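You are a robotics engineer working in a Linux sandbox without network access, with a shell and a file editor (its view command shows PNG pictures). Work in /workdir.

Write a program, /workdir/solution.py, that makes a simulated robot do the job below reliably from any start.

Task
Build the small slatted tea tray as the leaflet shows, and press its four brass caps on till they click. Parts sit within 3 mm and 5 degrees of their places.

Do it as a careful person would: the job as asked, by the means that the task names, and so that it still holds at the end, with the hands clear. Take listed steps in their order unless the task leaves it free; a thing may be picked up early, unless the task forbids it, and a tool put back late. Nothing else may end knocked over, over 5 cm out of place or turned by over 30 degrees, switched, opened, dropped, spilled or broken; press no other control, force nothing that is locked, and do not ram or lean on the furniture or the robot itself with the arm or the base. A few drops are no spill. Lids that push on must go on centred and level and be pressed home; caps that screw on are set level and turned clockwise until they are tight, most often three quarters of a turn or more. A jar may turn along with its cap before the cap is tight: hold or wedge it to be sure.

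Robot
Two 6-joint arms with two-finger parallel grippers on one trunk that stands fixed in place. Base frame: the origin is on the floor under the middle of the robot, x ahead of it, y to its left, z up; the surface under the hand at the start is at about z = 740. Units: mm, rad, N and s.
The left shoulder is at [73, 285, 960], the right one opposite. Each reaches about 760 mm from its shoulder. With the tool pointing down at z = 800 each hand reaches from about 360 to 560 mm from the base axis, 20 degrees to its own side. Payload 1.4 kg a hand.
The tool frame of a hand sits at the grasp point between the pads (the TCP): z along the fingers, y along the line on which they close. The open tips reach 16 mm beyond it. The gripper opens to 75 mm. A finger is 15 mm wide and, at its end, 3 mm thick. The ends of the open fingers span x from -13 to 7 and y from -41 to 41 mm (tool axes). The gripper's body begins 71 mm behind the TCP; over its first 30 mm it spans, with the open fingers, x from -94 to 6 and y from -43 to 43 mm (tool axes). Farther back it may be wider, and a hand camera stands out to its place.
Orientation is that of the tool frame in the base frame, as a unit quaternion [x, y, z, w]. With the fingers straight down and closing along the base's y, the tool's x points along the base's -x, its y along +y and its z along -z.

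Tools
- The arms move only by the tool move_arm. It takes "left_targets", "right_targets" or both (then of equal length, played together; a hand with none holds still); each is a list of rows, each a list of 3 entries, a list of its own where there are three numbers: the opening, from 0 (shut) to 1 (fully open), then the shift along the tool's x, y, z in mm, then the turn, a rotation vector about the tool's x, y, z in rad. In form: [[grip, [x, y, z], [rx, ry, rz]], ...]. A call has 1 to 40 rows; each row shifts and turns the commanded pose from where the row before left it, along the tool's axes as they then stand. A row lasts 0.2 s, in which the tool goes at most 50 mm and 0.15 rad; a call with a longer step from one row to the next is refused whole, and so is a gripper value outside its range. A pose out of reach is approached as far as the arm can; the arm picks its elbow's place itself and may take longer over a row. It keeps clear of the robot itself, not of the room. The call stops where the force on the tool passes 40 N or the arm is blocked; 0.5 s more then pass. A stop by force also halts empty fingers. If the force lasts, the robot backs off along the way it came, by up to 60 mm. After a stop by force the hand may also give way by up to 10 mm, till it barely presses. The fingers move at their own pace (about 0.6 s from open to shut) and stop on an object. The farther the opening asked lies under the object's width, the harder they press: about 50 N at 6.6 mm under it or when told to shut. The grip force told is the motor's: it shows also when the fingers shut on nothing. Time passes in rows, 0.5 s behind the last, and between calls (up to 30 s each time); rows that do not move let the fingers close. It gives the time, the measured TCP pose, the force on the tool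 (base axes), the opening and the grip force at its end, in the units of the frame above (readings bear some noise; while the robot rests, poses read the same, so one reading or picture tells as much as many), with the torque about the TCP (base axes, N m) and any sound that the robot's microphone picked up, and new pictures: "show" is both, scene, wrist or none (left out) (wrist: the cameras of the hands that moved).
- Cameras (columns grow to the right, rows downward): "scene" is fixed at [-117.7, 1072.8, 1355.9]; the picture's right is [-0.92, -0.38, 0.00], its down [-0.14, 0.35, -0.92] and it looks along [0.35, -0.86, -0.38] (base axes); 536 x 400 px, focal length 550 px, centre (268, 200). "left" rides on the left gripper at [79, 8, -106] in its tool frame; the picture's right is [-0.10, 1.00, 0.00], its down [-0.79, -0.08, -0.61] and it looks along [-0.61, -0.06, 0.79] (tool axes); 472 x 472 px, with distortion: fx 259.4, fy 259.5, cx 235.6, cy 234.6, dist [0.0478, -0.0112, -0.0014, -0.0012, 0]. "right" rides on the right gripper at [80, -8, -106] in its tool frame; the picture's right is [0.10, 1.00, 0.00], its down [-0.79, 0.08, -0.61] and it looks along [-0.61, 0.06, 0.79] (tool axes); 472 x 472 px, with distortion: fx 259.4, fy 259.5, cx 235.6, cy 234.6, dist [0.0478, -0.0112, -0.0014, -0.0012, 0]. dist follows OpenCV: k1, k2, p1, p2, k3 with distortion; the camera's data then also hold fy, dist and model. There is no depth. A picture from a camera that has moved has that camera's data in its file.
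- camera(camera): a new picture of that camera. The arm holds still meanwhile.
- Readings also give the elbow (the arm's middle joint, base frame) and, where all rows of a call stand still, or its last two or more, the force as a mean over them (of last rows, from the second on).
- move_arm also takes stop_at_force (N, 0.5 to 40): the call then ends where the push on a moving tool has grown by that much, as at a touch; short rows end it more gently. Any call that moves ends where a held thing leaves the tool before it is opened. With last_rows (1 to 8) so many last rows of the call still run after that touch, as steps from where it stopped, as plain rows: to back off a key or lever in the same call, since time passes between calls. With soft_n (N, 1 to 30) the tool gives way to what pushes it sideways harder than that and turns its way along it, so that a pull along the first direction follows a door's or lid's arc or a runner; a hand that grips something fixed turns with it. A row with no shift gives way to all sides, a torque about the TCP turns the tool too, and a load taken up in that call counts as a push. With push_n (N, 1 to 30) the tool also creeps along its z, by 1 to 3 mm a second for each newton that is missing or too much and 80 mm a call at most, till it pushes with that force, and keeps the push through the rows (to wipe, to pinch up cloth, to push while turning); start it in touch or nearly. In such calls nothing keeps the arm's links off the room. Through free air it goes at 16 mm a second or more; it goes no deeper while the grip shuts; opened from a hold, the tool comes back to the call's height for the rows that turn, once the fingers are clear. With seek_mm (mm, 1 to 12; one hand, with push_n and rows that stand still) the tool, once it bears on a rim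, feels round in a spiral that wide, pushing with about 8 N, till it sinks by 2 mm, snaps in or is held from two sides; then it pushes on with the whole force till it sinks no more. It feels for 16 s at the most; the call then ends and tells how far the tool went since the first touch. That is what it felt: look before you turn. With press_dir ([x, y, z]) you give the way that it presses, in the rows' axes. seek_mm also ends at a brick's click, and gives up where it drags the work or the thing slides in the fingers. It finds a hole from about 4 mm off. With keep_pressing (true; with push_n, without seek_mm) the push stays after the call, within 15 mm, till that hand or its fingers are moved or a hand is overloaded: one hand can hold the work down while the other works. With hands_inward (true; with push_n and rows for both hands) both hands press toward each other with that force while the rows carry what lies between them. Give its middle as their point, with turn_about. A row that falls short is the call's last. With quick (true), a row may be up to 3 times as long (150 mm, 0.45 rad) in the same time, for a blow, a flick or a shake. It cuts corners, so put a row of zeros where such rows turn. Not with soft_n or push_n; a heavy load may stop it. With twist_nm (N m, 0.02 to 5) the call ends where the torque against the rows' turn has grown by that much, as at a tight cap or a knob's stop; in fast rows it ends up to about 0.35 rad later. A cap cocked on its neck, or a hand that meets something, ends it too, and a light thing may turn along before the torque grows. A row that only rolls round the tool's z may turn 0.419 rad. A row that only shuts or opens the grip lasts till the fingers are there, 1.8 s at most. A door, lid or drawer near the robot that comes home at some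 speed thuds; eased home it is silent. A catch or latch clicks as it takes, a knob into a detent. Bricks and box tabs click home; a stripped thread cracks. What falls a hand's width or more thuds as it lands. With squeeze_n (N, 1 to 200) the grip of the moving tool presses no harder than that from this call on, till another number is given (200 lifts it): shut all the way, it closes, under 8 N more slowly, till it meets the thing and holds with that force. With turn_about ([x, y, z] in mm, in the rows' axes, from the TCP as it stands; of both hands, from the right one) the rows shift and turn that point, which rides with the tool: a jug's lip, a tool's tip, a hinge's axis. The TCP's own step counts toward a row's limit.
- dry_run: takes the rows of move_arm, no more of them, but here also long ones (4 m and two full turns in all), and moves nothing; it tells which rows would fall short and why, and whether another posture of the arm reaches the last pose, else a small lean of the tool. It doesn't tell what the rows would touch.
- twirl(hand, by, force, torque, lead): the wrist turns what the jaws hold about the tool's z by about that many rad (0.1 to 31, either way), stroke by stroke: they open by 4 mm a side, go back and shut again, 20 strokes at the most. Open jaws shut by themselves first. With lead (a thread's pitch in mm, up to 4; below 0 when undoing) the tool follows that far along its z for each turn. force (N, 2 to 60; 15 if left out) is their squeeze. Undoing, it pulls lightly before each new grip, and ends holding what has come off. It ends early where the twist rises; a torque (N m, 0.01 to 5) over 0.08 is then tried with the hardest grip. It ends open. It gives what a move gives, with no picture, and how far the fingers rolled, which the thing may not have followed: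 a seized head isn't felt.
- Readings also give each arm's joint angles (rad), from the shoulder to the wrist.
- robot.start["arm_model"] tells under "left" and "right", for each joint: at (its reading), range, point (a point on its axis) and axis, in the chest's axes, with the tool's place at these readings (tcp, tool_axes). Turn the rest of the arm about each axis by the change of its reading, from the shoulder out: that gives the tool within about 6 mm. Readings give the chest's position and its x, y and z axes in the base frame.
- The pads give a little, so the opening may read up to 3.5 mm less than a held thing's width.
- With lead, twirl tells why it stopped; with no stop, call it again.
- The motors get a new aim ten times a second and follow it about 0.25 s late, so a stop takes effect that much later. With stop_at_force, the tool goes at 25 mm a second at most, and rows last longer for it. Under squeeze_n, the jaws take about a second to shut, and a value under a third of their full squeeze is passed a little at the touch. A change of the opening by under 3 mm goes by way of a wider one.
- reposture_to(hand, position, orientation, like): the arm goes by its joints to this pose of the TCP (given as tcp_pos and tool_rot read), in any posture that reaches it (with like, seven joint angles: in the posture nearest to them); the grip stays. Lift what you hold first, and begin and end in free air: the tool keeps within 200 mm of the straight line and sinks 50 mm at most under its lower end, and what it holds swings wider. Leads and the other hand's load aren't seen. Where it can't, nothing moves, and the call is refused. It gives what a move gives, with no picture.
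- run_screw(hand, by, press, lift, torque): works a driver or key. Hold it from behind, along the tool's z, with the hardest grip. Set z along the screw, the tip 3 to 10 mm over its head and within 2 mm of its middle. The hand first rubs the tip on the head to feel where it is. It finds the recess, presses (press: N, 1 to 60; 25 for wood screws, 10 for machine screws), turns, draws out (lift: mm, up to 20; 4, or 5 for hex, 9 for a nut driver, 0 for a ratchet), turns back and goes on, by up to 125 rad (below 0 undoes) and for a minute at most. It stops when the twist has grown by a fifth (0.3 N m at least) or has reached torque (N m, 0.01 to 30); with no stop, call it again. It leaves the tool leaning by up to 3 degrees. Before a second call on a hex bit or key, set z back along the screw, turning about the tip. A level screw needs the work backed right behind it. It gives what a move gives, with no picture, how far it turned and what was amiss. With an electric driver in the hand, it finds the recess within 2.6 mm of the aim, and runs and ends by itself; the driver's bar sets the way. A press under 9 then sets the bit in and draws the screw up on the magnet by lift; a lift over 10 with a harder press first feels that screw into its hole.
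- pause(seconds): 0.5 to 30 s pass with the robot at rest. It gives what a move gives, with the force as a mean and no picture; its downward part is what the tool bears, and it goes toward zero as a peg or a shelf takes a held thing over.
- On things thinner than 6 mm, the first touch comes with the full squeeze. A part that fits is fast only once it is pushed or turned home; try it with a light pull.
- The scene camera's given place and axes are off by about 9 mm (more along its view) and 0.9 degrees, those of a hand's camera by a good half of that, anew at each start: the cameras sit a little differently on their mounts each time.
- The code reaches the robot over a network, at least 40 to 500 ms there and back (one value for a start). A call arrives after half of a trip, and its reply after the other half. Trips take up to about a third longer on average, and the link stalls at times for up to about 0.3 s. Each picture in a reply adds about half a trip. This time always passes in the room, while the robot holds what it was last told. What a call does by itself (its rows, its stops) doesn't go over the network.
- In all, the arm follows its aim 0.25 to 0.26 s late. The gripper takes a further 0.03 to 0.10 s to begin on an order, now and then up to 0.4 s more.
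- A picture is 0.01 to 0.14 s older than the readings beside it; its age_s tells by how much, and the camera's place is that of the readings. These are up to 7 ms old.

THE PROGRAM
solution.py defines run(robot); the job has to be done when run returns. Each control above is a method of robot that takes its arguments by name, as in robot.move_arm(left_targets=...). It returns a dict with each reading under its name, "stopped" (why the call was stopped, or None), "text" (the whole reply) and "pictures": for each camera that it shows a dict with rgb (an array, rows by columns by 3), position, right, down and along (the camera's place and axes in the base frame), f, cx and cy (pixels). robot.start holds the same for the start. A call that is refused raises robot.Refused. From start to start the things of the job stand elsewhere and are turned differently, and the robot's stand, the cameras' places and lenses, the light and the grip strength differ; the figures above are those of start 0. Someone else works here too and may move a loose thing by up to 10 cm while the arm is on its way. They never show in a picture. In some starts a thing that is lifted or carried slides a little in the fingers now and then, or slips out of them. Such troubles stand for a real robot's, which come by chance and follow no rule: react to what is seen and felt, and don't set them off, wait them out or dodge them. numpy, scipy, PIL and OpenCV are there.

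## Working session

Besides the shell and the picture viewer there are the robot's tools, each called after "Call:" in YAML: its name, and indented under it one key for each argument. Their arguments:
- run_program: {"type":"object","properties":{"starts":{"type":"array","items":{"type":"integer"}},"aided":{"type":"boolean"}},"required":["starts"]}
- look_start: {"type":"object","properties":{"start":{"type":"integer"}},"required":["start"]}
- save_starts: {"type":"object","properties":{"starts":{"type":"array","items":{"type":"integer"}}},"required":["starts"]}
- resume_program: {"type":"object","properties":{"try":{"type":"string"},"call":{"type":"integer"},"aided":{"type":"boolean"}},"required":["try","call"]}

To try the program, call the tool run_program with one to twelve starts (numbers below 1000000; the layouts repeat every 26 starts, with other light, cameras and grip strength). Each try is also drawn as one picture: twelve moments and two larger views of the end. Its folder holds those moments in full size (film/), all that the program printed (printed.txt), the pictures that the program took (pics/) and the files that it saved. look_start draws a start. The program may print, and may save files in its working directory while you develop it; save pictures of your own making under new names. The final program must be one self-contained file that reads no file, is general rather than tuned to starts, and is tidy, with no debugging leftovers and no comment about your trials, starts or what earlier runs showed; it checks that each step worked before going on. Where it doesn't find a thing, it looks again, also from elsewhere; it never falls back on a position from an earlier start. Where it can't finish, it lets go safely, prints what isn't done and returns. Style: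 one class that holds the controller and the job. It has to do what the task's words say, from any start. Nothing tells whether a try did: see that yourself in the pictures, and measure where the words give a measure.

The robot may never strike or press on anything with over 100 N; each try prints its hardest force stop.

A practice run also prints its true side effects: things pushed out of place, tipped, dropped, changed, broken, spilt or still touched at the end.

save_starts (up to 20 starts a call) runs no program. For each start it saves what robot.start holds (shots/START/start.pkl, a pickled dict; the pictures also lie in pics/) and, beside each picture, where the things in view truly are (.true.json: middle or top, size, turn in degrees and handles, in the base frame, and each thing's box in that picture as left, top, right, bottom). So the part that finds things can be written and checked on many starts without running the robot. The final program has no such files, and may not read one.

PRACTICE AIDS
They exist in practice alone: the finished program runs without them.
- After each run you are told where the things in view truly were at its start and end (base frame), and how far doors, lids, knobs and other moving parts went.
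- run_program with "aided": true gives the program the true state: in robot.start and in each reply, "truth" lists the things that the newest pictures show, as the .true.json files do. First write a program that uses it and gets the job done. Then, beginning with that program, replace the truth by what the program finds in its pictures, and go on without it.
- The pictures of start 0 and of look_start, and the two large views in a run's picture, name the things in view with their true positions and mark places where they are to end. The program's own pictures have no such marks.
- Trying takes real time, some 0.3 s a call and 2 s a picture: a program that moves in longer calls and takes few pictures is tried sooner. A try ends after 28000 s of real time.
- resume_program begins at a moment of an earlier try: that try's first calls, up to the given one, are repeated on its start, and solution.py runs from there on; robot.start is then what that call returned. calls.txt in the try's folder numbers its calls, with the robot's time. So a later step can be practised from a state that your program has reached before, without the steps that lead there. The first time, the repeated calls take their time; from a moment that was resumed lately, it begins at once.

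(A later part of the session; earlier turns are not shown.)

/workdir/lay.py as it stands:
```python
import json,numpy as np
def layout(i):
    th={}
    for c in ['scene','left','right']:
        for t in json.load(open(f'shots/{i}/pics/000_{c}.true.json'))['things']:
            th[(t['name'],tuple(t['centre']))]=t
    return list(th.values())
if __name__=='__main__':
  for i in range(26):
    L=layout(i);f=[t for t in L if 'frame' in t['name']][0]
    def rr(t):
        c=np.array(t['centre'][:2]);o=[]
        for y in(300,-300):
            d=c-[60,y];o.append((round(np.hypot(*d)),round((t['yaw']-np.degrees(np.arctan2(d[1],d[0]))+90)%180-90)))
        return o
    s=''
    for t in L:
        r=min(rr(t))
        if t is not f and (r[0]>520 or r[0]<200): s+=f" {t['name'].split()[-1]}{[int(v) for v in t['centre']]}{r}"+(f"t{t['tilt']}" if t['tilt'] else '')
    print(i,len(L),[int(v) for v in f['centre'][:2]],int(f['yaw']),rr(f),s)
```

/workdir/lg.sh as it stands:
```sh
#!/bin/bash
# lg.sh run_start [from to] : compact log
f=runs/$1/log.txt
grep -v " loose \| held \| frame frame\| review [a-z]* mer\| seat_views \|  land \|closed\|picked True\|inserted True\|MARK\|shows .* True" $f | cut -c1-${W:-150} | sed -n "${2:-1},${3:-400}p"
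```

View /workdir/runs/034_start14/film.png

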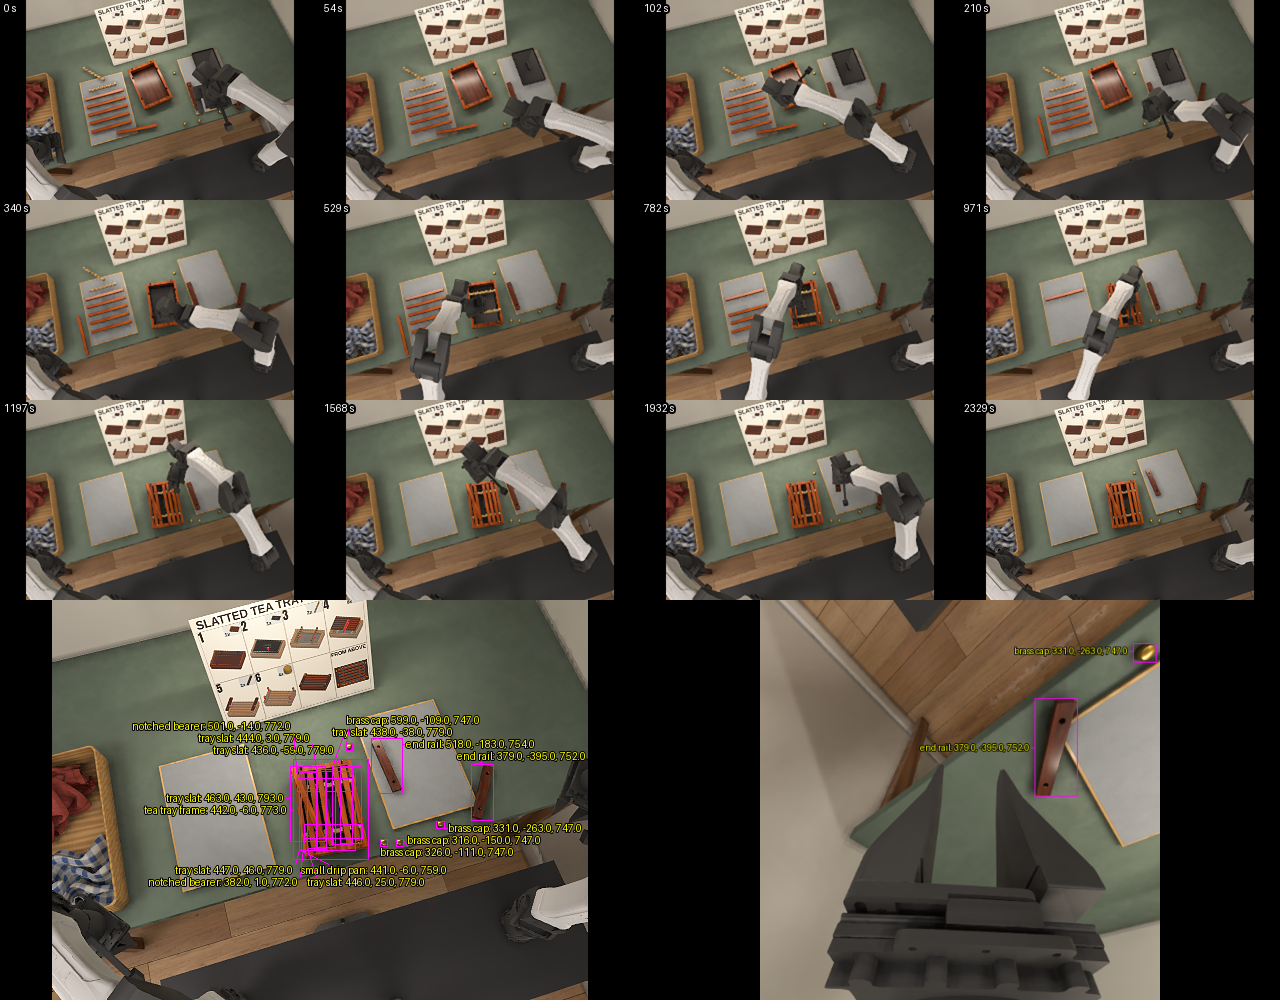

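```bash
cd /workdir && grep -n "^\[\(39[0-9]\|41[7-9]\|42[0-3]\|44[2-8]\|46[7-9]\|47[01]\|51[5-9]\|52[0-9]\|53[0-9]\) " runs/034_start14/log.txt | grep -v " land " | cut -c1-200 | head -150
```

```text
418:[392 1110s]   closed 13.0 hold [1.9 1.  1.3] [ 7.7  0.1 -0.8]
419:[393 1112s]   v191 held slat mer 1.00 sup 1.00 s0 n 57 moved [-0.6 -0.1 -0. ] [0.2 0.2 0.4] sd [0.7 0.2 1.1] | err [1.5 1.7 0.2] 
420:[393 1112s]   picked True tips 5.5
421:[393 1112s] INSERT slat [ 0.  10.5 32. ] q [-0.68, 0.93, 1.15, 0.95, 0.07, 0.55]
422:[394 1112s] STOP move_arm stopped in row 13 (left hand): the held thing left the tool; the commanded pose is now the measured one
423:[394 1115s] REGAIN
424:[396 1116s] call reposture_to time_s: 1116.7 | left_tcp_pos: [424.3, 24.9, 899.2] | left_tool_rot: [0.14, 0.986, 0.036, 0.085] | left_co
425:[396 1116s] PRINT Setback: the left arm stopped: stopped in row 13 (left hand): the held thing left the tool; the commanded pose is now the measured one
426:[396 1116s]    at play:1221 < travel:1294 < insert:1855 < fetch:2011 < fill_seats:2033 < build:2045
427:[398 1120s] LOOK ROUND
428:[417 1182s] STOCK rail[381, -398, 738]:1.01 cap[598, -109, 740]:1.00 rail[449, -160, 741]:0.92 cap[327, -261, 742]:0.86 cap[312, -151, 742]:0.79 cap[324, -110, 741]:0.78
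429:[417 1182s] frame [441.3  -6.7 737.6] -7.1
430:[418 1194s]   v210 seat_views frame mer 0.81 sup 0.72 s0 n 431 moved [-0.7  2.2  2.1] [-0.1  0.1 -0.1] sd [0.1 0.1 0.1] | err [-1.1  2.6 -0.3] 
431:[419 1197s]   v211 seat_views frame mer 0.77 sup 0.65 s0 n 376 moved [0.  1.8 2.1] [-0.2 -0.2 -0. ] sd [0.1 0.1 0.2] | err [-0.6  2.2 -0.3] 
432:[420 1202s]   v212 seat_views frame mer 0.81 sup 0.71 s0 n 426 moved [-0.   2.   1.3] [-0.4  0.1 -0.2] sd [0.3 0.1 0.2] | err [-0.4  2.5 -1.1] 
433:[421 1208s]   v213 seat_views frame mer 0.80 sup 0.70 s0 n 484 moved [-0.   1.1  1.7] [-0.9  0.3 -0. ] sd [0.1 0.1 0.1] | err [-0.4  1.9 -0.7] 
434:[421 1208s]   v210 review slat mer 0.57 sup 0.57 s0 n 96 moved [0. 0. 0.] [0. 0. 0.] sd [0.6 0.5 0.5] | err [ 2.5 19.7 -2.4] BAD
435:[421 1208s]   v210 review slat mer 0.70 sup 0.65 s0 n 103 moved [-2.4 -0.1  5.7] [ 0.5 -2.4 -0.6] sd [0.8 0.8 1.4] | err [ 0.8 19.8 10.5] 
436:[421 1208s]   v210 review slat mer 0.67 sup 0.60 s0 n 103 moved [-1.  -2.9  1.4] [-0.2  1.9  1.1] sd [0.7 1.  1.6] | err [ 0.8 17.1  6. ] 
437:[421 1208s]   v210 review slat mer 0.90 sup 0.85 s0 n 128 moved [ -1.9 -16.6  -1.4] [-0.9 -2.2  1.5] sd [0.6 0.6 1.2] | err [-1.7  3.6  6. ] 
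438:[421 1208s]   v211 review slat mer 0.54 sup 0.51 s0 n 89 moved [0. 0. 0.] [0. 0. 0.] sd [0.6 0.5 0.5] | err [ 2.5 19.7 -2.4] BAD
439:[421 1208s]   v211 review slat mer 0.61 sup 0.56 s0 n 90 moved [-2.7  1.5  1.8] [-0.2 -0.6  0.8] sd [0.5 0.4 0.6] | err [ -7.7 -19.4  12.4] 
440:[421 1208s]   v211 review slat mer 0.62 sup 0.58 s0 n 90 moved [-3.2  4.2  6.6] [-0.2  2.1 -0.8] sd [0.5 0.4 0.6] | err [ -8.  -19.4  12.4] 
441:[421 1208s]   v211 review slat mer 1.00 sup 1.00 s0 n 28 moved [ 3.3 -4.7 -6.5] [ 0.9  1.2 -0.6] sd [0.6 0.3 0.6] | err [ 1.5 -1.6 -0.3] 
442:[421 1208s]   v212 review slat mer 0.71 sup 0.75 s0 n 55 moved [ 0.4 -1.4 -0.5] [ 0.3 -0.1 -0. ] sd [0.7 0.4 0.5] | err [ 2.8 18.3 -2.9] 
443:[421 1208s]   v212 review slat mer 0.46 sup 0.31 s0 n 96 moved [0. 0. 0.] [0. 0. 0.] sd [0.5 0.4 0.6] | err [ -7.7 -19.4  12.4] BAD
444:[421 1208s]   v212 review slat mer 0.49 sup 0.36 s0 n 95 moved [0. 0. 0.] [0. 0. 0.] sd [0.5 0.4 0.6] | err [ -8.  -19.4  12.4] BAD
445:[421 1208s]   v212 review slat mer 0.97 sup 0.96 s0 n 65 moved [ 0.6 -0.8 -0.6] [-0.4  0.7 -0.2] sd [0.7 0.3 0.5] | err [ 2.1 -2.4 -0.9] 
446:[421 1208s]   v213 review slat mer 0.80 sup 0.84 s0 n 62 moved [-0.7  0.5  0.7] [-0.   0.   0.1] sd [0.6 0.4 0.5] | err [ 2.1 18.9 -2.2] 
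447:[421 1208s]   v213 review slat mer 0.58 sup 0.51 s0 n 111 moved [0. 0. 0.] [0. 0. 0.] sd [0.5 0.4 0.6] | err [ -7.7 -19.4  12.4] BAD
448:[421 1208s]   v213 review slat mer 0.42 sup 0.28 s0 n 108 moved [0. 0. 0.] [0. 0. 0.] sd [0.5 0.4 0.6] | err [ -8.  -19.4  12.4] BAD
449:[421 1208s]   v213 review slat mer 0.78 sup 0.68 s0 n 88 moved [-0.1 -0.   0.1] [ 0.2  0.4 -0.1] sd [0.6 0.3 0.5] | err [ 2.  -2.5 -0.9] 
450:[421 1208s]   REVIEW slat [ 0.  10.5 32. ] True False
451:[421 1208s] GRASP slat right cost 6.0 direct False at [442.  -18.5 771.1] tool [-26.9   1.3  21.7] lean -12.0 side -8.0
452:[422 1215s]   v214 loose slat mer 0.97 sup 0.96 s0 n 103 moved [11.3  2.6  0.7] [-0.  -0.1 -0.6] sd [1.6 0.3 1.4] | err [13.6 -1.2 -0.2] 
453:[422 1215s] PRINT Setback: the slat has been moved
454:[422 1215s]    at grasp:1716 < pick:1737 < fetch:2007 < fill_seats:2033 < build:2045
455:[423 1217s] LOOK ROUND
456:[442 1278s] STOCK rail[380, -398, 738]:1.01 cap[597, -110, 740]:1.00 rail[449, -160, 741]:0.92 cap[327, -261, 741]:0.86 cap[324, -110, 742]:0.79 cap[312, -151, 742]:0.76
457:[442 1278s] frame [441.1  -6.3 738.7] -7.2
458:[443 1294s]   v233 seat_views frame mer 0.85 sup 0.78 s0 n 445 moved [-1.6  0.8  1.6] [-0.2  0.4 -0. ] sd [0.  0.1 0.1] | err [-2.2  1.7  0.3] 
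459:[444 1299s]   v234 seat_views frame mer 0.86 sup 0.78 s0 n 464 moved [ 0.4 -0.3  0.5] [-0.   0.1 -0. ] sd [0.1 0.2 0.1] | err [-0.5  0.4 -0.8] 
460:[445 1305s]   v235 seat_views frame mer 0.84 sup 0.76 s0 n 418 moved [-0.4  2.   0.7] [-0.3 -0.1 -0.2] sd [0.1 0.1 0.1] | err [-1.2  2.9 -0.6] 
461:[446 1309s]   v236 seat_views frame mer 0.80 sup 0.70 s0 n 466 moved [-0.7  1.6  2. ] [-0.3  0.2 -0.1] sd [0.1 0.1 0.1] | err [-1.3  2.5  0.7] 
462:[446 1309s]   v233 review slat mer 0.98 sup 0.98 s0 n 81 moved [ 0.8 -3.3  2.8] [ 0.7 -0.   0.2] sd [0.3 0.4 0.4] | err [ 2.8 16.7  1.5] 
463:[446 1309s]   v233 review slat mer 0.82 sup 0.74 s0 n 87 moved [ 5.  -2.  -2.5] [ 3.3 -2.7 -0.8] sd [2.  1.6 1.3] | err [ 7.  17.1  2.8] 
464:[446 1309s]   v233 review slat mer 0.98 sup 0.97 s0 n 107 moved [  0.1 -15.4  -1.7] [-1.9  2.7  0.7] sd [0.5 1.  1. ] | err [0.5 5.  4. ] 
465:[446 1309s]   v233 review slat mer 0.88 sup 0.87 s0 n 133 moved [ -0.5 -11.7  -0.9] [-2.3  1.6 -2. ] sd [0.5 1.  1. ] | err [0.6 8.8 7.5] 
466:[446 1309s]   v234 review slat mer 0.99 sup 0.99 s0 n 60 moved [-0.9 -0.8 -0.7] [ 0.1  0.  -0.1] sd [0.4 0.4 0.4] | err [ 1.8 16.   0.8] 
467:[446 1309s]   v234 review slat mer 0.97 sup 0.95 s0 n 79 moved [-3.9 -2.6 -2.3] [-1.1 -0.4  0.3] sd [0.4 0.6 0.5] | err [ 2.7 15.4  0.5] 
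468:[446 1309s]   v234 review slat mer 0.89 sup 0.84 s0 n 101 moved [0.4 2.7 2.4] [-0.1 -0.7  1.2] sd [0.4 0.5 0.5] | err [1.1 7.8 6.3] 
469:[446 1309s]   v234 review slat mer 0.82 sup 0.73 s0 n 106 moved [-0.5  3.1  2.4] [ 0.1 -1.5  1.8] sd [0.4 0.6 0.5] | err [ 0.5 12.   9.9] 
470:[446 1309s]   v235 review slat mer 0.61 sup 0.56 s0 n 103 moved [ 0.  -2.4 -0.4] [0.3 0.  0. ] sd [0.5 0.3 0.5] | err [ 1.5 13.5  0.3] 
471:[446 1309s]   v235 review slat mer 0.61 sup 0.56 s0 n 103 moved [ 0.2 -2.  -0.6] [ 0.5 -0.1  0.4] sd [0.6 0.3 0.6] | err [ 2.6 13.3 -0.1] 
472:[446 1309s]   v235 review slat mer 0.31 sup 0.11 s0 n 101 moved [0. 0. 0.] [0. 0. 0.] sd [0.4 0.5 0.5] | err [1.1 7.8 6.3] BAD
473:[446 1309s]   v235 review slat mer 0.51 sup 0.41 s0 n 101 moved [0. 0. 0.] [0. 0. 0.] sd [0.4 0.6 0.5] | err [ 0.5 12.   9.9] BAD
474:[446 1309s]   v236 review slat mer 0.74 sup 0.79 s0 n 61 moved [-1.1  0.  -0.4] [-0.1 -0.1  0.2] sd [0.3 0.3 0.4] | err [ 0.4 13.7 -0. ] 
475:[446 1309s]   v236 review slat mer 0.74 sup 0.75 s0 n 73 moved [-1.4  0.2 -0.2] [ 0.  -0.6  0.4] sd [0.4 0.4 0.4] | err [ 1.2 13.7 -0.3] 
476:[446 1309s]   v236 review slat mer 0.70 sup 0.69 s0 n 64 moved [ 0.7 -0.1  0.3] [ 0.2  1.1 -0.9] sd [0.5 0.4 0.3] | err [1.9 7.6 6.6] 
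477:[446 1309s]   v236 review slat mer 0.95 sup 0.92 s0 n 64 moved [-1.8  2.   1.3] [ 0.  -0.3  0.8] sd [0.3 0.4 0.3] | err [-1.  14.3 11.1] 
478:[446 1309s]   REVIEW slat [ 0.  10.5 32. ] True False
479:[446 1309s] GRASP slat left cost 5.6 direct False at [440.4  -2.1 772. ] tool [-24.1   2.1  19.7] lean 6.0 side -16.0
480:[447 1315s]   v237 loose slat mer 0.91 sup 0.87 s0 n 100 moved [  0.3 -12.7   2. ] [-0.7 -0.  -0.3] sd [0.6 0.5 1.3] | err [-0.8  1.1  1.8] 
481:[447 1315s] PRINT Setback: the slat has been moved
482:[447 1315s]    at grasp:1716 < pick:1737 < fetch:2007 < fill_seats:2033 < build:2045
483:[448 1317s] LOOK ROUND
484:[467 1378s] STOCK cap[598, -109, 741]:1.00 rail[380, -398, 738]:1.00 rail[449, -160, 742]:0.92 cap[327, -261, 742]:0.86 cap[324, -110, 741]:0.82 cap[312, -152, 742]:0.71
485:[467 1378s] frame [441.7  -5.5 738.3] -7.0
486:[468 1392s]   v256 seat_views frame mer 0.82 sup 0.73 s0 n 386 moved [-0.9  0.1  1.3] [-0.6  0.3 -0.5] sd [0.2 0.1 0.1] | err [-0.9  2.  -0.4] 
487:[469 1397s]   v257 seat_views frame mer 0.76 sup 0.64 s0 n 393 moved [-1.1  0.8  1.1] [-0.3 -0.  -0.3] sd [0.4 0.1 0.1] | err [-1.3  2.6 -0.6] 
488:[470 1402s]   v258 seat_views frame mer 0.79 sup 0.69 s0 n 433 moved [-0.7  0.3  1.8] [-0.4  0.  -0.2] sd [0.1 0.1 0.2] | err [-0.9  2.   0. ] 
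489:[471 1408s]   v259 seat_views frame mer 0.78 sup 0.67 s0 n 364 moved [-0.2  0.5  1.8] [-0.2  0.2  0.1] sd [0.1 0.1 0.1] | err [-0.3  2.1  0.1] 
490:[471 1408s]   v256 review slat mer 0.42 sup 0.45 s0 n 64 moved [0. 0. 0.] [0. 0. 0.] sd [0.6 0.5 0.5] | err [ -3.  -20.1  -1.7] BAD
491:[471 1408s]   v256 review slat mer 0.69 sup 0.68 s0 n 65 moved [ 0.  -3.8  0.3] [ 2.  -0.8 -1.1] sd [3.  0.7 1.5] | err [ 2.9 16.8  5.5] 
492:[471 1408s]   v256 review slat mer 0.67 sup 0.64 s0 n 65 moved [ 0.1 -3.1  1.5] [2.8 0.9 1.7] sd [3.  0.7 1.5] | err [ 2.3 17.5  6.7] 
493:[471 1408s]   v256 review slat mer 0.64 sup 0.61 s0 n 67 moved [ 0.1 -3.  -0.8] [ 2.  -0.1  0.4] sd [3.  0.7 1.5] | err [ 2.7 17.6  7.3] 
494:[471 1408s]   v257 review slat mer 0.73 sup 0.76 s0 n 53 moved [ 0.3 -1.1 -0.3] [ 0.2 -0.1 -0. ] sd [0.7 0.4 0.5] | err [ 3.2 19.7 -2.1] 
495:[471 1408s]   v257 review slat mer 0.85 sup 0.81 s0 n 47 moved [-4.7  2.3  4.3] [-1.2 -2.6  1.7] sd [1.6 0.4 0.4] | err [-1.4 19.8 10.2] 
496:[471 1408s]   v257 review slat mer 0.73 sup 0.65 s0 n 63 moved [-4.6  1.9  3.6] [-1.4  2.6 -1.2] sd [1.6 0.4 0.4] | err [-2.1 19.9 10.1] 
497:[471 1408s]   v257 review slat mer 0.62 sup 0.55 s0 n 75 moved [-4.7  1.6  2.9] [-1.1  0.2  0.2] sd [1.6 0.4 0.4] | err [-1.8 19.8 10.3] 
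498:[471 1408s]   v258 review slat mer 0.72 sup 0.82 s0 n 33 moved [0.1 1.  0.4] [-0.1 -0.   0.1] sd [0.8 0.4 0.6] | err [ -2.6 -20.3  -1.7] 
499:[471 1408s]   v258 review slat mer 0.52 sup 0.50 s0 n 65 moved [0. 0. 0.] [0. 0. 0.] sd [1.6 0.4 0.4] | err [-1.4 19.8 10.2] BAD
500:[471 1408s]   v258 review slat mer 0.52 sup 0.50 s0 n 65 moved [0. 0. 0.] [0. 0. 0.] sd [1.6 0.4 0.4] | err [-2.1 19.9 10.1] BAD
501:[471 1408s]   v258 review slat mer 0.52 sup 0.50 s0 n 65 moved [0. 0. 0.] [0. 0. 0.] sd [1.6 0.4 0.4] | err [-1.8 19.8 10.3] BAD
502:[471 1408s]   v259 review slat mer 0.58 sup 0.37 s0 n 62 moved [0. 0. 0.] [0. 0. 0.] sd [0.8 0.4 0.6] | err [ -2.6 -20.3  -1.7] BAD
503:[471 1408s]   v259 review slat mer 0.89 sup 0.83 s0 n 109 moved [ 1.7 -1.5 -2.8] [-2.  -0.1  0.1] sd [1.  0.4 0.4] | err [ 0.1 18.4  7.3] 
504:[471 1408s]   v259 review slat mer 0.57 sup 0.42 s0 n 114 moved [0. 0. 0.] [0. 0. 0.] sd [1.6 0.4 0.4] | err [-2.1 19.9 10.1] BAD
505:[471 1408s]   v259 review slat mer 0.88 sup 0.82 s0 n 110 moved [ 1.8 -1.5 -2.9] [-2.   0.1  0. ] sd [1.  0.4 0.4] | err [-0.1 18.4  7.3] 
506:[471 1408s]   REVIEW slat [ 0.  10.5 32. ] False False
507:[471 1408s] PRINT Setback: no slat is in sight
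508:[471 1408s]    at fill_seats:2031 < build:2045
536:[515 1568s] STOCK rail[381, -398, 739]:1.00 rail[449, -160, 742]:0.93 cap[596, -109, 738]:0.83 cap[327, -261, 741]:0.83 cap[324, -110, 741]:0.80 cap[312, -152, 742]:0.72
537:[515 1568s] frame [441.4  -6.2 738.1] -7.1
538:[516 1583s]   v300 seat_views frame mer 0.82 sup 0.73 s0 n 472 moved [-1.5  1.4  0.8] [-0.   0.3 -0.3] sd [0.1 0.1 0.1] | err [-1.7  2.3 -1.1] 
539:[517 1587s]   v301 seat_views frame mer 0.78 sup 0.67 s0 n 438 moved [-0.7  0.9  0.6] [-0.  -0.2 -0.1] sd [0.1 0.1 0.2] | err [-1.3  1.7 -1.2] 
540:[518 1592s]   v302 seat_views frame mer 0.82 sup 0.73 s0 n 481 moved [-0.2  1.1  1.6] [-0.4  0.2 -0.3] sd [0.1 0.1 0.1] | err [-0.5  2.1 -0.3] 
541:[519 1596s]   v303 seat_views frame mer 0.79 sup 0.69 s0 n 394 moved [-0.6  1.5  1.9] [-0.3  0.3 -0.1] sd [0.1 0.1 0.1] | err [-0.8  2.4  0. ] 
542:[519 1596s]   v300 review slat mer 0.50 sup 0.52 s0 n 95 moved [0. 0. 0.] [0. 0. 0.] sd [0.6 0.5 0.5] | err [ 2.7 20.2 -1.9] BAD
543:[519 1596s]   v300 review slat mer 0.92 sup 0.88 s0 n 117 moved [  1.  -17.7  -0.3] [-1.1 -4.3  0.6] sd [0.9 0.6 1.1] | err [1.4 2.6 4.8] 
544:[519 1596s]   v300 review slat mer 0.72 sup 0.68 s0 n 98 moved [-2.6 -2.9  1. ] [2.7 2.4 0.6] sd [1.  0.6 1.3] | err [-0.6 17.4  5.9] 
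545:[519 1596s]   v300 review slat mer 0.68 sup 0.63 s0 n 105 moved [-3.7 -2.3 -0.5] [ 1.8 -0.5  0.4] sd [1.  0.6 1.3] | err [-1.4 18.1  7.4] 
546:[519 1596s]   v301 review slat mer 0.33 sup 0.34 s0 n 78 moved [0. 0. 0.] [0. 0. 0.] sd [0.6 0.5 0.5] | err [ 2.7 20.2 -1.9] BAD
547:[519 1596s]   v301 review slat mer 0.96 sup 0.94 s0 n 31 moved [ 3.6 -3.3 -4.8] [ 1.5  0.  -0.1] sd [0.7 0.3 0.7] | err [ 4.6 -1.3  0. ] 
548:[519 1596s]   v301 review slat mer 0.50 sup 0.52 s0 n 79 moved [0. 0. 0.] [0. 0. 0.] sd [1.  0.6 1.3] | err [-0.6 17.4  5.9] BAD
549:[519 1596s]   v301 review slat mer 0.61 sup 0.57 s0 n 91 moved [-5.2  4.2  6.7] [-2.7  0.6 -0.6] sd [0.6 0.3 0.6] | err [-12.  -18.   14.2] 
550:[519 1596s]   v302 review slat mer 0.98 sup 0.97 s0 n 62 moved [-1.4  3.8  2.7] [-0.5  0.   0.3] sd [0.4 0.4 0.4] | err [ -4.2 -16.8   0.8] 
551:[519 1596s]   v302 review slat mer 0.96 sup 0.94 s0 n 60 moved [-0.5 -0.1 -1.5] [0.4 0.5 0.1] sd [0.6 0.4 0.5] | err [ 4.2 -1.5 -1.4] 
552:[519 1596s]   v302 review slat mer 0.91 sup 0.86 s0 n 71 moved [1.4 0.6 2. ] [-1.4  0.7 -1. ] sd [0.3 0.4 0.4] | err [ 0.9 17.9  8. ] 
553:[519 1596s]   v302 review slat mer 0.59 sup 0.39 s0 n 127 moved [0. 0. 0.] [0. 0. 0.] sd [0.6 0.3 0.6] | err [-12.  -18.   14.2] BAD
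554:[519 1596s]   v303 review slat mer 0.70 sup 0.66 s0 n 123 moved [ 2.   1.6 -1. ] [-0.2 -0.1 -0.2] sd [0.3 0.4 0.4] | err [ -2.  -15.4  -0.2] 
555:[519 1596s]   v303 review slat mer 0.93 sup 0.89 s0 n 63 moved [-0.3 -0.3  0.1] [-0.   0.3 -0. ] sd [0.6 0.4 0.5] | err [ 3.9 -1.8 -1.3] 
556:[519 1596s]   v303 review slat mer 0.62 sup 0.54 s0 n 124 moved [-0.4  0.1  0.8] [-0.1  0.2  0.1] sd [0.3 0.4 0.4] | err [ 0.6 18.   8.8] 
557:[519 1596s]   v303 review slat mer 0.54 sup 0.38 s0 n 118 moved [0. 0. 0.] [0. 0. 0.] sd [0.6 0.3 0.6] | err [-12.  -18.   14.2] BAD
558:[519 1596s]   REVIEW slat [ 0.  10.5 32. ] True False
559:[519 1596s] GRASP slat left cost 6.1 direct False at [443.8 -17.7 770.7] tool [-40.    2.2  20.3] lean 0.0 side -16.0
560:[521 1610s]   v304 loose slat mer 0.96 sup 0.94 s0 n 68 moved [-5.   1.5  0.5] [-0.6 -0.  -1. ] sd [0.8 0.5 1.4] | err [-0.9  0.4 -0.8] 
562:[524 1614s]   v305 loose slat mer 0.99 sup 0.98 s0 n 70 moved [-0.2 -0.1  0.4] [-0.2 -0.  -0.1] sd [0.6 0.3 1.1] | err [-1.1  0.3 -0.4] 
564:[529 1622s]   closed 13.5 hold [ 3.8 -0.8  5. ] [-15.7  -0.    0. ]
565:[530 1624s]   v306 held slat mer 0.82 sup 0.72 s0 n 43 moved [-1.  -0.1  0.2] [-0.3 -0.  -0.1] sd [0.8 0.3 1.6] | err [-1.4 -1.   1. ] 
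566:[530 1624s]   picked True tips 1.3
567:[530 1624s] PUT DOWN slat
568:[531 1626s]   v307 held slat mer 1.00 sup 1.00 s0 n 44 moved [-0.1  0.  -0. ] [-0.  -0.   0.1] sd [0.4 0.2 0.3] | err [ 0.1  1.7 -1.4] 
570:[536 1634s]   v308 loose slat mer 1.00 sup 1.00 s0 n 106 moved [-2.  -0.2 -1.3] [-0.4 -0.  -0.2] sd [0.7 0.2 1.8] | err [-0.8  1.6 -1.3] 
571:[536 1634s] GRASP slat left cost 0.2 direct True at [463.2 127.5 738.7] tool [-26.9   0.   22. ] lean -12.0 side 0.0
572:[537 1636s]   v309 loose slat mer 1.00 sup 1.00 s0 n 120 moved [ 1.1 -0.3 -1.5] [-0.8 -0.   0.1] sd [0.8 0.2 1.3] | err [ 0.3  1.3 -1.5] 
574:[539 1639s]   v310 loose slat mer 0.99 sup 0.99 s0 n 119 moved [ 0.1  0.2 -0.2] [ 0.1 -0.1  0. ] sd [0.6 0.2 0.8] | err [ 0.4  1.4 -1.7] 
```

```bash
cd /workdir && for f in runs/*/log.txt; do n=$(grep -c "GRASP" $f); s=$(grep -A1 "Setback: .*\(left the fingers\|left the tool\)" $f | grep " at " | sed 's/.* at //; s/:[0-9]*//g' | cut -c1-60 | tr '\n' ';'); p=$(grep -c "picked False\|inserted False" $f); [ $n -gt 3 ] && echo "$(dirname $f | cut -d/ -f2) grasps $n notOK $p $s"; done; W=170 ./lg.sh 034_start9 | grep -B3 -A4 Setback | cut -c1-170; W=170 ./lg.sh 034_start7 | grep -B3 -A4 Setback | cut -c1-170
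```

```text
025_start22 grasps 20 notOK 0 
025_start8 grasps 18 notOK 1 
026_start12 grasps 14 notOK 0 play < travel < insert < fetch < fill_seats < build;
026_start2 grasps 19 notOK 1 
026_start4 grasps 7 notOK 1 
026_start7 grasps 9 notOK 0 
028_start1 grasps 19 notOK 1 
028_start12 grasps 9 notOK 0 
028_start17 grasps 22 notOK 0 
028_start18 grasps 19 notOK 1 
028_start24 grasps 23 notOK 0 
028_start3 grasps 12 notOK 0 
028_start5 grasps 13 notOK 0 
028_start7 grasps 13 notOK 0 
029_start3 grasps 16 notOK 0 
029_start5 grasps 18 notOK 4 play < travel < insert < fetch < fill_seats < build;
032_start17 grasps 25 notOK 4 
032_start20 grasps 19 notOK 1 
032_start5 grasps 22 notOK 4 check_grip < observe_held < pick < fetch < fill_seats < buil;play < rise < empty_hands < build;play < travel < put_down < fetch < fill_seats < build;
032_start7 grasps 20 notOK 3 check_grip < observe_held < pick < fetch < fill_seats < buil;play < rise < empty_hands < build;
034_start14 grasps 24 notOK 1 check_grip < observe_held < pick < fetch < fill_seats < buil;check_grip < observe_held < pick < fetch < fill_seats < buil;play < travel < insert < fetch < fill_seats < build;
034_start17 grasps 21 notOK 0 
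034_start7 grasps 17 notOK 1 
034_start9 grasps 21 notOK 3 check_grip < observe_held < pick < fetch < fill_seats < buil;check_grip < observe_held < pick < fetch < fill_seats < buil;
[126 396s]   release at [-1.1  0.9  1.8] [ 0.1  0.4 -0. ]
[132 417s]   REVIEW bearer [-60.   0.  23.] True True
[132 417s] GRASP slat right cost 1.5 direct True at [365.5 224.5 744.7] tool [-28.7   1.3  21.8] lean -24.0 side -8.0
[144 447s] PRINT Setback: the slat has left the fingers
[144 447s]    at check_grip:1545 < observe_held:1532 < pick:1738 < fetch:2007 < fill_seats:2033 < build:2045
[146 450s] LOOK ROUND
[165 515s] STOCK slat[539, 223, 747]:1.07 slat[583, 223, 747]:1.07 cap[623, -84, 741]:1.00 slat[367, 219, 747]:0.97 rail[502, -499, 738]:0.96 cap[574, -144, 741]:0.96 sla
[165 515s] frame [438.5 -34.2 739.1] 80.2
--
[234 712s]   release at [-3.   0.9  0.3] [ 0.   0.2 -0.2]
[240 733s]   REVIEW slat [  0.  -31.5  32. ] True True
[240 733s] GRASP slat left cost 0.0 direct True at [487.7 270.8 747.3] tool [-25.9   0.   21.7] lean -6.0 side 0.0
[249 751s] PRINT Setback: the slat has left the fingers
[249 751s]    at check_grip:1545 < observe_held:1532 < pick:1738 < fetch:2007 < fill_seats:2033 < build:2045
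[251 754s] LOOK ROUND
[270 817s] STOCK slat[583, 223, 747]:1.07 slat[409, 223, 746]:1.00 cap[623, -84, 742]:0.99 cap[574, -144, 741]:0.97 slat[490, 266, 747]:0.96 rail[502, -499, 738]:0.96 rai
[270 817s] frame [440.1 -34.9 738.1] 80.6
--
[483 1412s] PUT DOWN cap
[494 1449s] IDENTIFY cap [433.5 148.5 748. ] 43.0 | err [-79.5 -28.5   0. ]
[494 1449s] GRASP cap left cost 0.5 direct True at [433.5 148.5 748. ] tool [ 1.9  0.  17.7] lean 12.0 side 0.0
[495 1454s] PRINT Setback: the cap is not where it was
[495 1454s]    at observe_loose:1519 < grasp:1714 < pick:1737 < fetch:2007 < fill_seats:2033 < build:2045
[496 1456s] LOOK ROUND
[515 1518s] STOCK cap[515, 179, 745]:0.83
[515 1518s] frame [440.1 -35.2 740.7] 80.5
[323 978s]   REVIEW rail [-107.    0.   46.] True True
[327 1002s] IDENTIFY cap [ 260.6 -109.9  741.3] 0.0 | err [-54.3  14.1   1.3]
[327 1002s] GRASP cap left cost 0.0 direct True at [ 260.6 -109.9  741.3] tool [ 0.   0.  19.1] lean 0.0 side 0.0
[329 1016s] PRINT Setback: the cap is not where it was
[329 1016s]    at observe_loose:1519 < grasp:1714 < pick:1737 < fetch:2007 < fill_seats:2033 < build:2045
[330 1018s] LOOK ROUND
[349 1090s] STOCK cap[313, -259, 744]:0.96 cap[294, -339, 744]:0.87 cap[199, -120, 741]:0.83 cap[312, -127, 742]:0.81
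[349 1090s] frame [423.5   9.1 740.2] 85.7
```

```bash
cd /workdir && python3 mont.py 4 0.5 runs/034_start14/v21[0-3].jpg runs/034_start14/v23[3-6].jpg; cat mont.py off.py | head -40
```

```text
import sys,cv2,numpy as np
def mont(ims,cols,scale=1,out='v/a.png',labels=None):
    ims=[cv2.resize(i,None,fx=scale,fy=scale,interpolation=cv2.INTER_CUBIC if scale>1 else cv2.INTER_AREA) if scale!=1 else i.copy() for i in ims]
    H=max(i.shape[0] for i in ims);W=max(i.shape[1] for i in ims)
    ims=[cv2.copyMakeBorder(i,0,H-i.shape[0],0,W-i.shape[1],cv2.BORDER_CONSTANT) for i in ims]
    if labels:
        for i,l in zip(ims,labels): cv2.putText(i,str(l),(3,14),0,0.45,(0,0,0),3); cv2.putText(i,str(l),(3,14),0,0.45,(0,255,255),1)
    while len(ims)%cols: ims.append(np.zeros_like(ims[0]))
    cv2.imwrite(out,np.vstack([np.hstack(ims[r*cols:(r+1)*cols]) for r in range(len(ims)//cols)]))
if __name__=='__main__':
    cols=int(sys.argv[1]);sc=float(sys.argv[2])
    mont([cv2.imread(f) for f in sys.argv[3:]],cols,sc,labels=[f.split('/')[-1][:-4] for f in sys.argv[3:]])
# offline helpers: exec this, then job,V=reload('011_start2')
import glob,pickle,time,sys
for f in sorted(glob.glob('src/[a-e]_*.py')): exec(open(f).read())
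from mont import mont
from lay import layout
np.set_printoptions(precision=2,suppress=True,linewidth=190)
def blank(hands):
    j=TrayBuilder.__new__(TrayBuilder);j.random=np.random.default_rng(0);j.hands=hands;j.seats=make_seats();j.parts=[];j.misses=[];j.troubles=0;j.lane=None;j.heights=None
    for h in hands: h.held=None
    return j
def reload(run,last=9999):
    d=pickle.load(open(f'runs/{run}/views.pkl','rb'));j=blank(d['hands']);V={}
    for r in d["views"][:last]:
        v=Record(hand=j.hands[r.hand],lens=r.lens,rgb=cv2.imdecode(r.png,1),joints=r.joints,width=r.width,n=r.n,truth=r.truth,call=r.call);j.orient(v);V[r.n]=v
    j.fits=d['fits'];j.d=d
    return j,V
def truepose(t): return flat_pose(*t['centre'],np.radians(t['yaw']))@pose((0,0,-t['size'][2]/2))
def trueframe(s): return make_thing("frame",truepose([t for t in layout(s%26) if 'frame' in t['name']][0]))
def landpic(g):
    im=np.stack([g.boards*120+g.table*60,g.layers['green']*120+g.layers['tan']*255,np.minimum(g.rise,200)+g.layers['red']*200+g.other*50],-1)
    return np.ascontiguousarray(np.clip(im,0,255).astype(np.uint8).transpose(1,0,2)[::-1,::-1])
def overlay(v,items,S=2,gain=1):
    im=cv2.resize((255*np.clip(balanced(v.rgb)[...,::-1]/255,0,1)**(1/gain)).astype(np.uint8),None,fx=S,fy=S,interpolation=cv2.INTER_CUBIC)
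    for it in items:
        e=visible_edges(v,*it)
        for u,o in zip(e.pixels,e.outline): cv2.circle(im,tuple(((u+.5)*S*16-8).astype(int)),12,(0,255,0) if o else (255,255,0),-1,cv2.LINE_AA,4)
    return im
def rectify(v,T,o,ex,ey,w,h,s=6,grid=5,gain=1):
```

View /workdir/v/a.png

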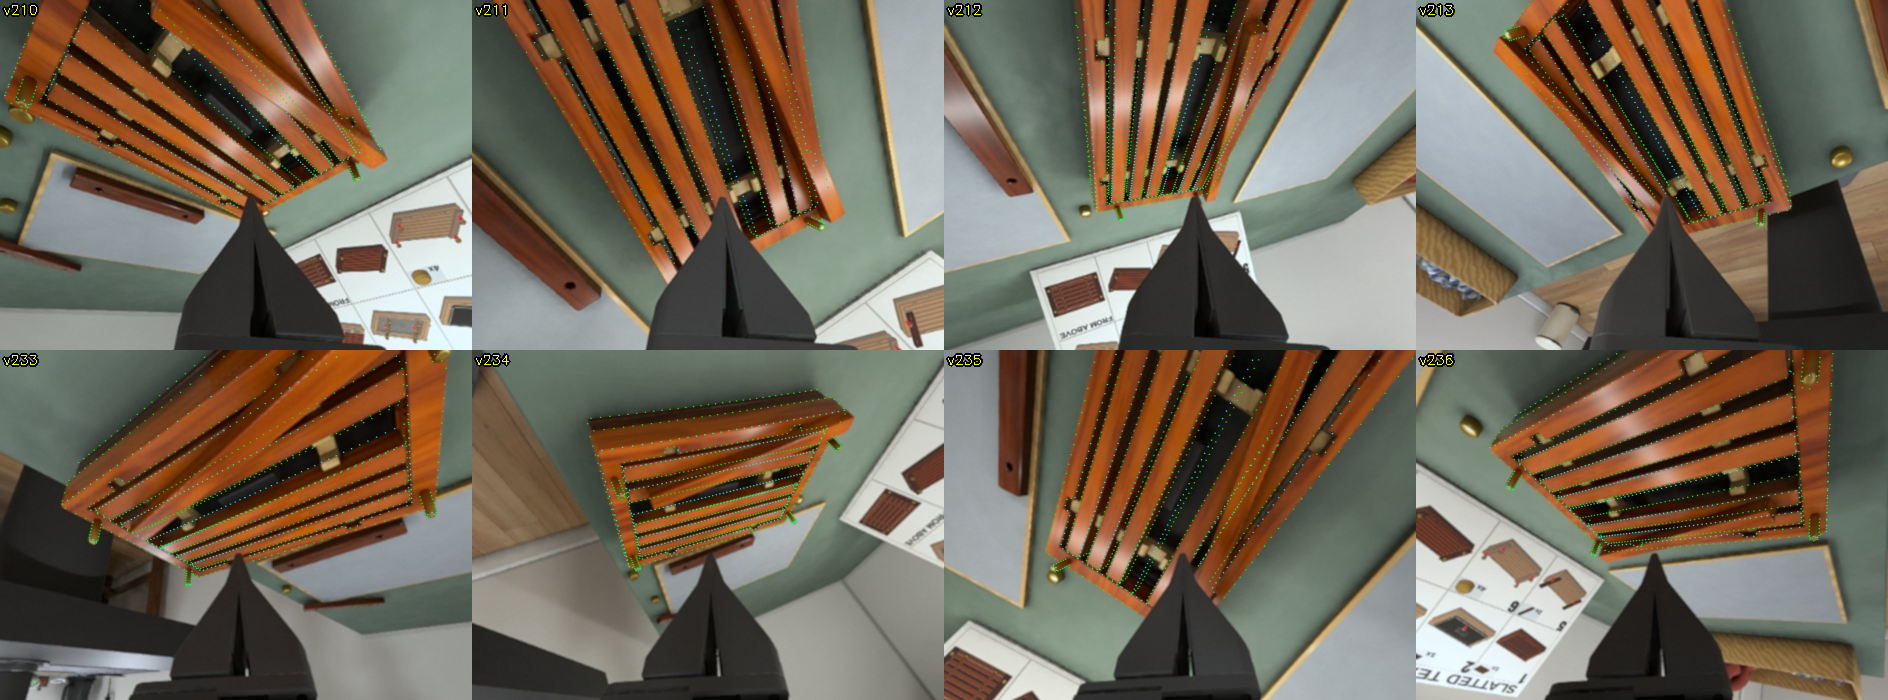

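```bash
cd /workdir && for r in 026_start12 029_start5 032_start5 032_start7 034_start9 034_start14; do echo == $r; grep -v " land \| loose \|seat_views\| review " runs/$r/log.txt | grep -B6 "Setback: .*\(left the fingers\|left the tool\)" | grep "GRASP\|closed\|TEXT\|STOP\|Setback\|held" | cut -c1-190; done
```

```text
== 026_start12
[118 374s]   v59 held slat mer 1.00 sup 1.00 col 0.97 n 48 moved [-0.3  0.3 -0.8] [ 0.3 -0.3 -0.1] sd [0.2 0.1 1.1] | err [-1.4  0.4 -1.6] 
[119 374s] STOP move_arm stopped in row 9 (left hand): the held thing left the tool; the commanded pose is now the measured one
[121 378s] PRINT Setback: the left arm stopped: stopped in row 9 (left hand): the held thing left the tool; the commanded pose is now the measured one
== 029_start5
[534 1565s]   v277 held rail mer 0.96 sup 0.94 s0 n 77 moved [-0.1  0.1 -0.2] [-0.   0.   0.1] sd [0.5 0.2 0.8] | err [-0.5 -1.4 -0.4] 
[535 1565s] STOP move_arm stopped in row 11 (right hand): the held thing left the tool; the commanded pose is now the measured one
[537 1569s] PRINT Setback: the right arm stopped: stopped in row 11 (right hand): the held thing left the tool; the commanded pose is now the measured one
== 032_start5
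[280 830s] GRASP slat right cost 12.8 direct False at [169.9 245.9 738.1] tool [-77.8  -4.3  20.5] lean -16.0 side 28.0
[289 855s]   closed 12.6 hold [-0.8  6.2 -2.3] [26.6 -0.3 -8.7]
[290 857s] PRINT Setback: the slat has left the fingers
[290 857s]    at check_grip:1544 < observe_held:1531 < pick:1735 < fetch:2000 < fill_seats:2026 < build:2038
[291 857s] STOP move_arm stopped in row 2 (right hand): the held thing left the tool; the commanded pose is now the measured one
[293 859s] PRINT Setback: the right arm stopped: stopped in row 2 (right hand): the held thing left the tool; the commanded pose is now the measured one
[403 1222s]   v209 held rail mer 0.98 sup 0.98 s0 n 71 moved [-0.8  0.2  0.9] [ 0.1  0.1 -0.8] sd [0.3 0.2 0.9] | err [-1.2 -2.   0.6] 
[404 1222s] STOP move_arm stopped in row 14 (right hand): the held thing left the tool; the commanded pose is now the measured one
[406 1227s] PRINT Setback: the right arm stopped: stopped in row 14 (right hand): the held thing left the tool; the commanded pose is now the measured one
== 032_start7
[154 499s] GRASP slat left cost 0.0 direct True at [385.4 271.6 747.3] tool [-25.    0.   21.3] lean 0.0 side 0.0
[162 516s]   closed 13.1 hold [-0.7 -0.1  0.9] [-0.4  0.  -0. ]
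[163 518s] PRINT Setback: the slat has left the fingers
[163 518s]    at check_grip:1544 < observe_held:1531 < pick:1735 < fetch:2000 < fill_seats:2026 < build:2038
[164 518s] STOP move_arm stopped in row 1 (left hand): the held thing left the tool; the commanded pose is now the measured one
[166 520s] PRINT Setback: the left arm stopped: stopped in row 1 (left hand): the held thing left the tool; the commanded pose is now the measured one
== 034_start9
[132 417s] GRASP slat right cost 1.5 direct True at [365.5 224.5 744.7] tool [-28.7   1.3  21.8] lean -24.0 side -8.0
[143 446s]   closed 12.7 hold [ 4.  -1.   0.3] [-7.2  0.8  3.2]
[144 447s] PRINT Setback: the slat has left the fingers
[240 733s] GRASP slat left cost 0.0 direct True at [487.7 270.8 747.3] tool [-25.9   0.   21.7] lean -6.0 side 0.0
[248 750s]   closed 12.9 hold [0.5 0.1 1.1] [ 0.5  0.1 -0. ]
[249 751s] PRINT Setback: the slat has left the fingers
== 034_start14
[223 643s] GRASP slat left cost 0.0 direct True at [451.4 274.8 748.1] tool [-25.    0.   21.3] lean 0.0 side 0.0
[231 659s]   closed 13.1 hold [ 0.5 -0.1  0.9] [-0.2  0.5 -0.1]
[232 661s] PRINT Setback: the slat has left the fingers
[353 995s] GRASP slat left cost 0.5 direct True at [582.6 272.2 746.1] tool [-25.    0.   21.3] lean 0.0 side 0.0
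[361 1012s]   closed 12.5 hold [-1.8 -0.  -2.1] [ 0.2  0.2 -0.1]
[362 1013s] PRINT Setback: the slat has left the fingers
[393 1112s]   v191 held slat mer 1.00 sup 1.00 s0 n 57 moved [-0.6 -0.1 -0. ] [0.2 0.2 0.4] sd [0.7 0.2 1.1] | err [1.5 1.7 0.2] 
[394 1112s] STOP move_arm stopped in row 13 (left hand): the held thing left the tool; the commanded pose is now the measured one
[396 1116s] PRINT Setback: the left arm stopped: stopped in row 13 (left hand): the held thing left the tool; the commanded pose is now the measured one
```

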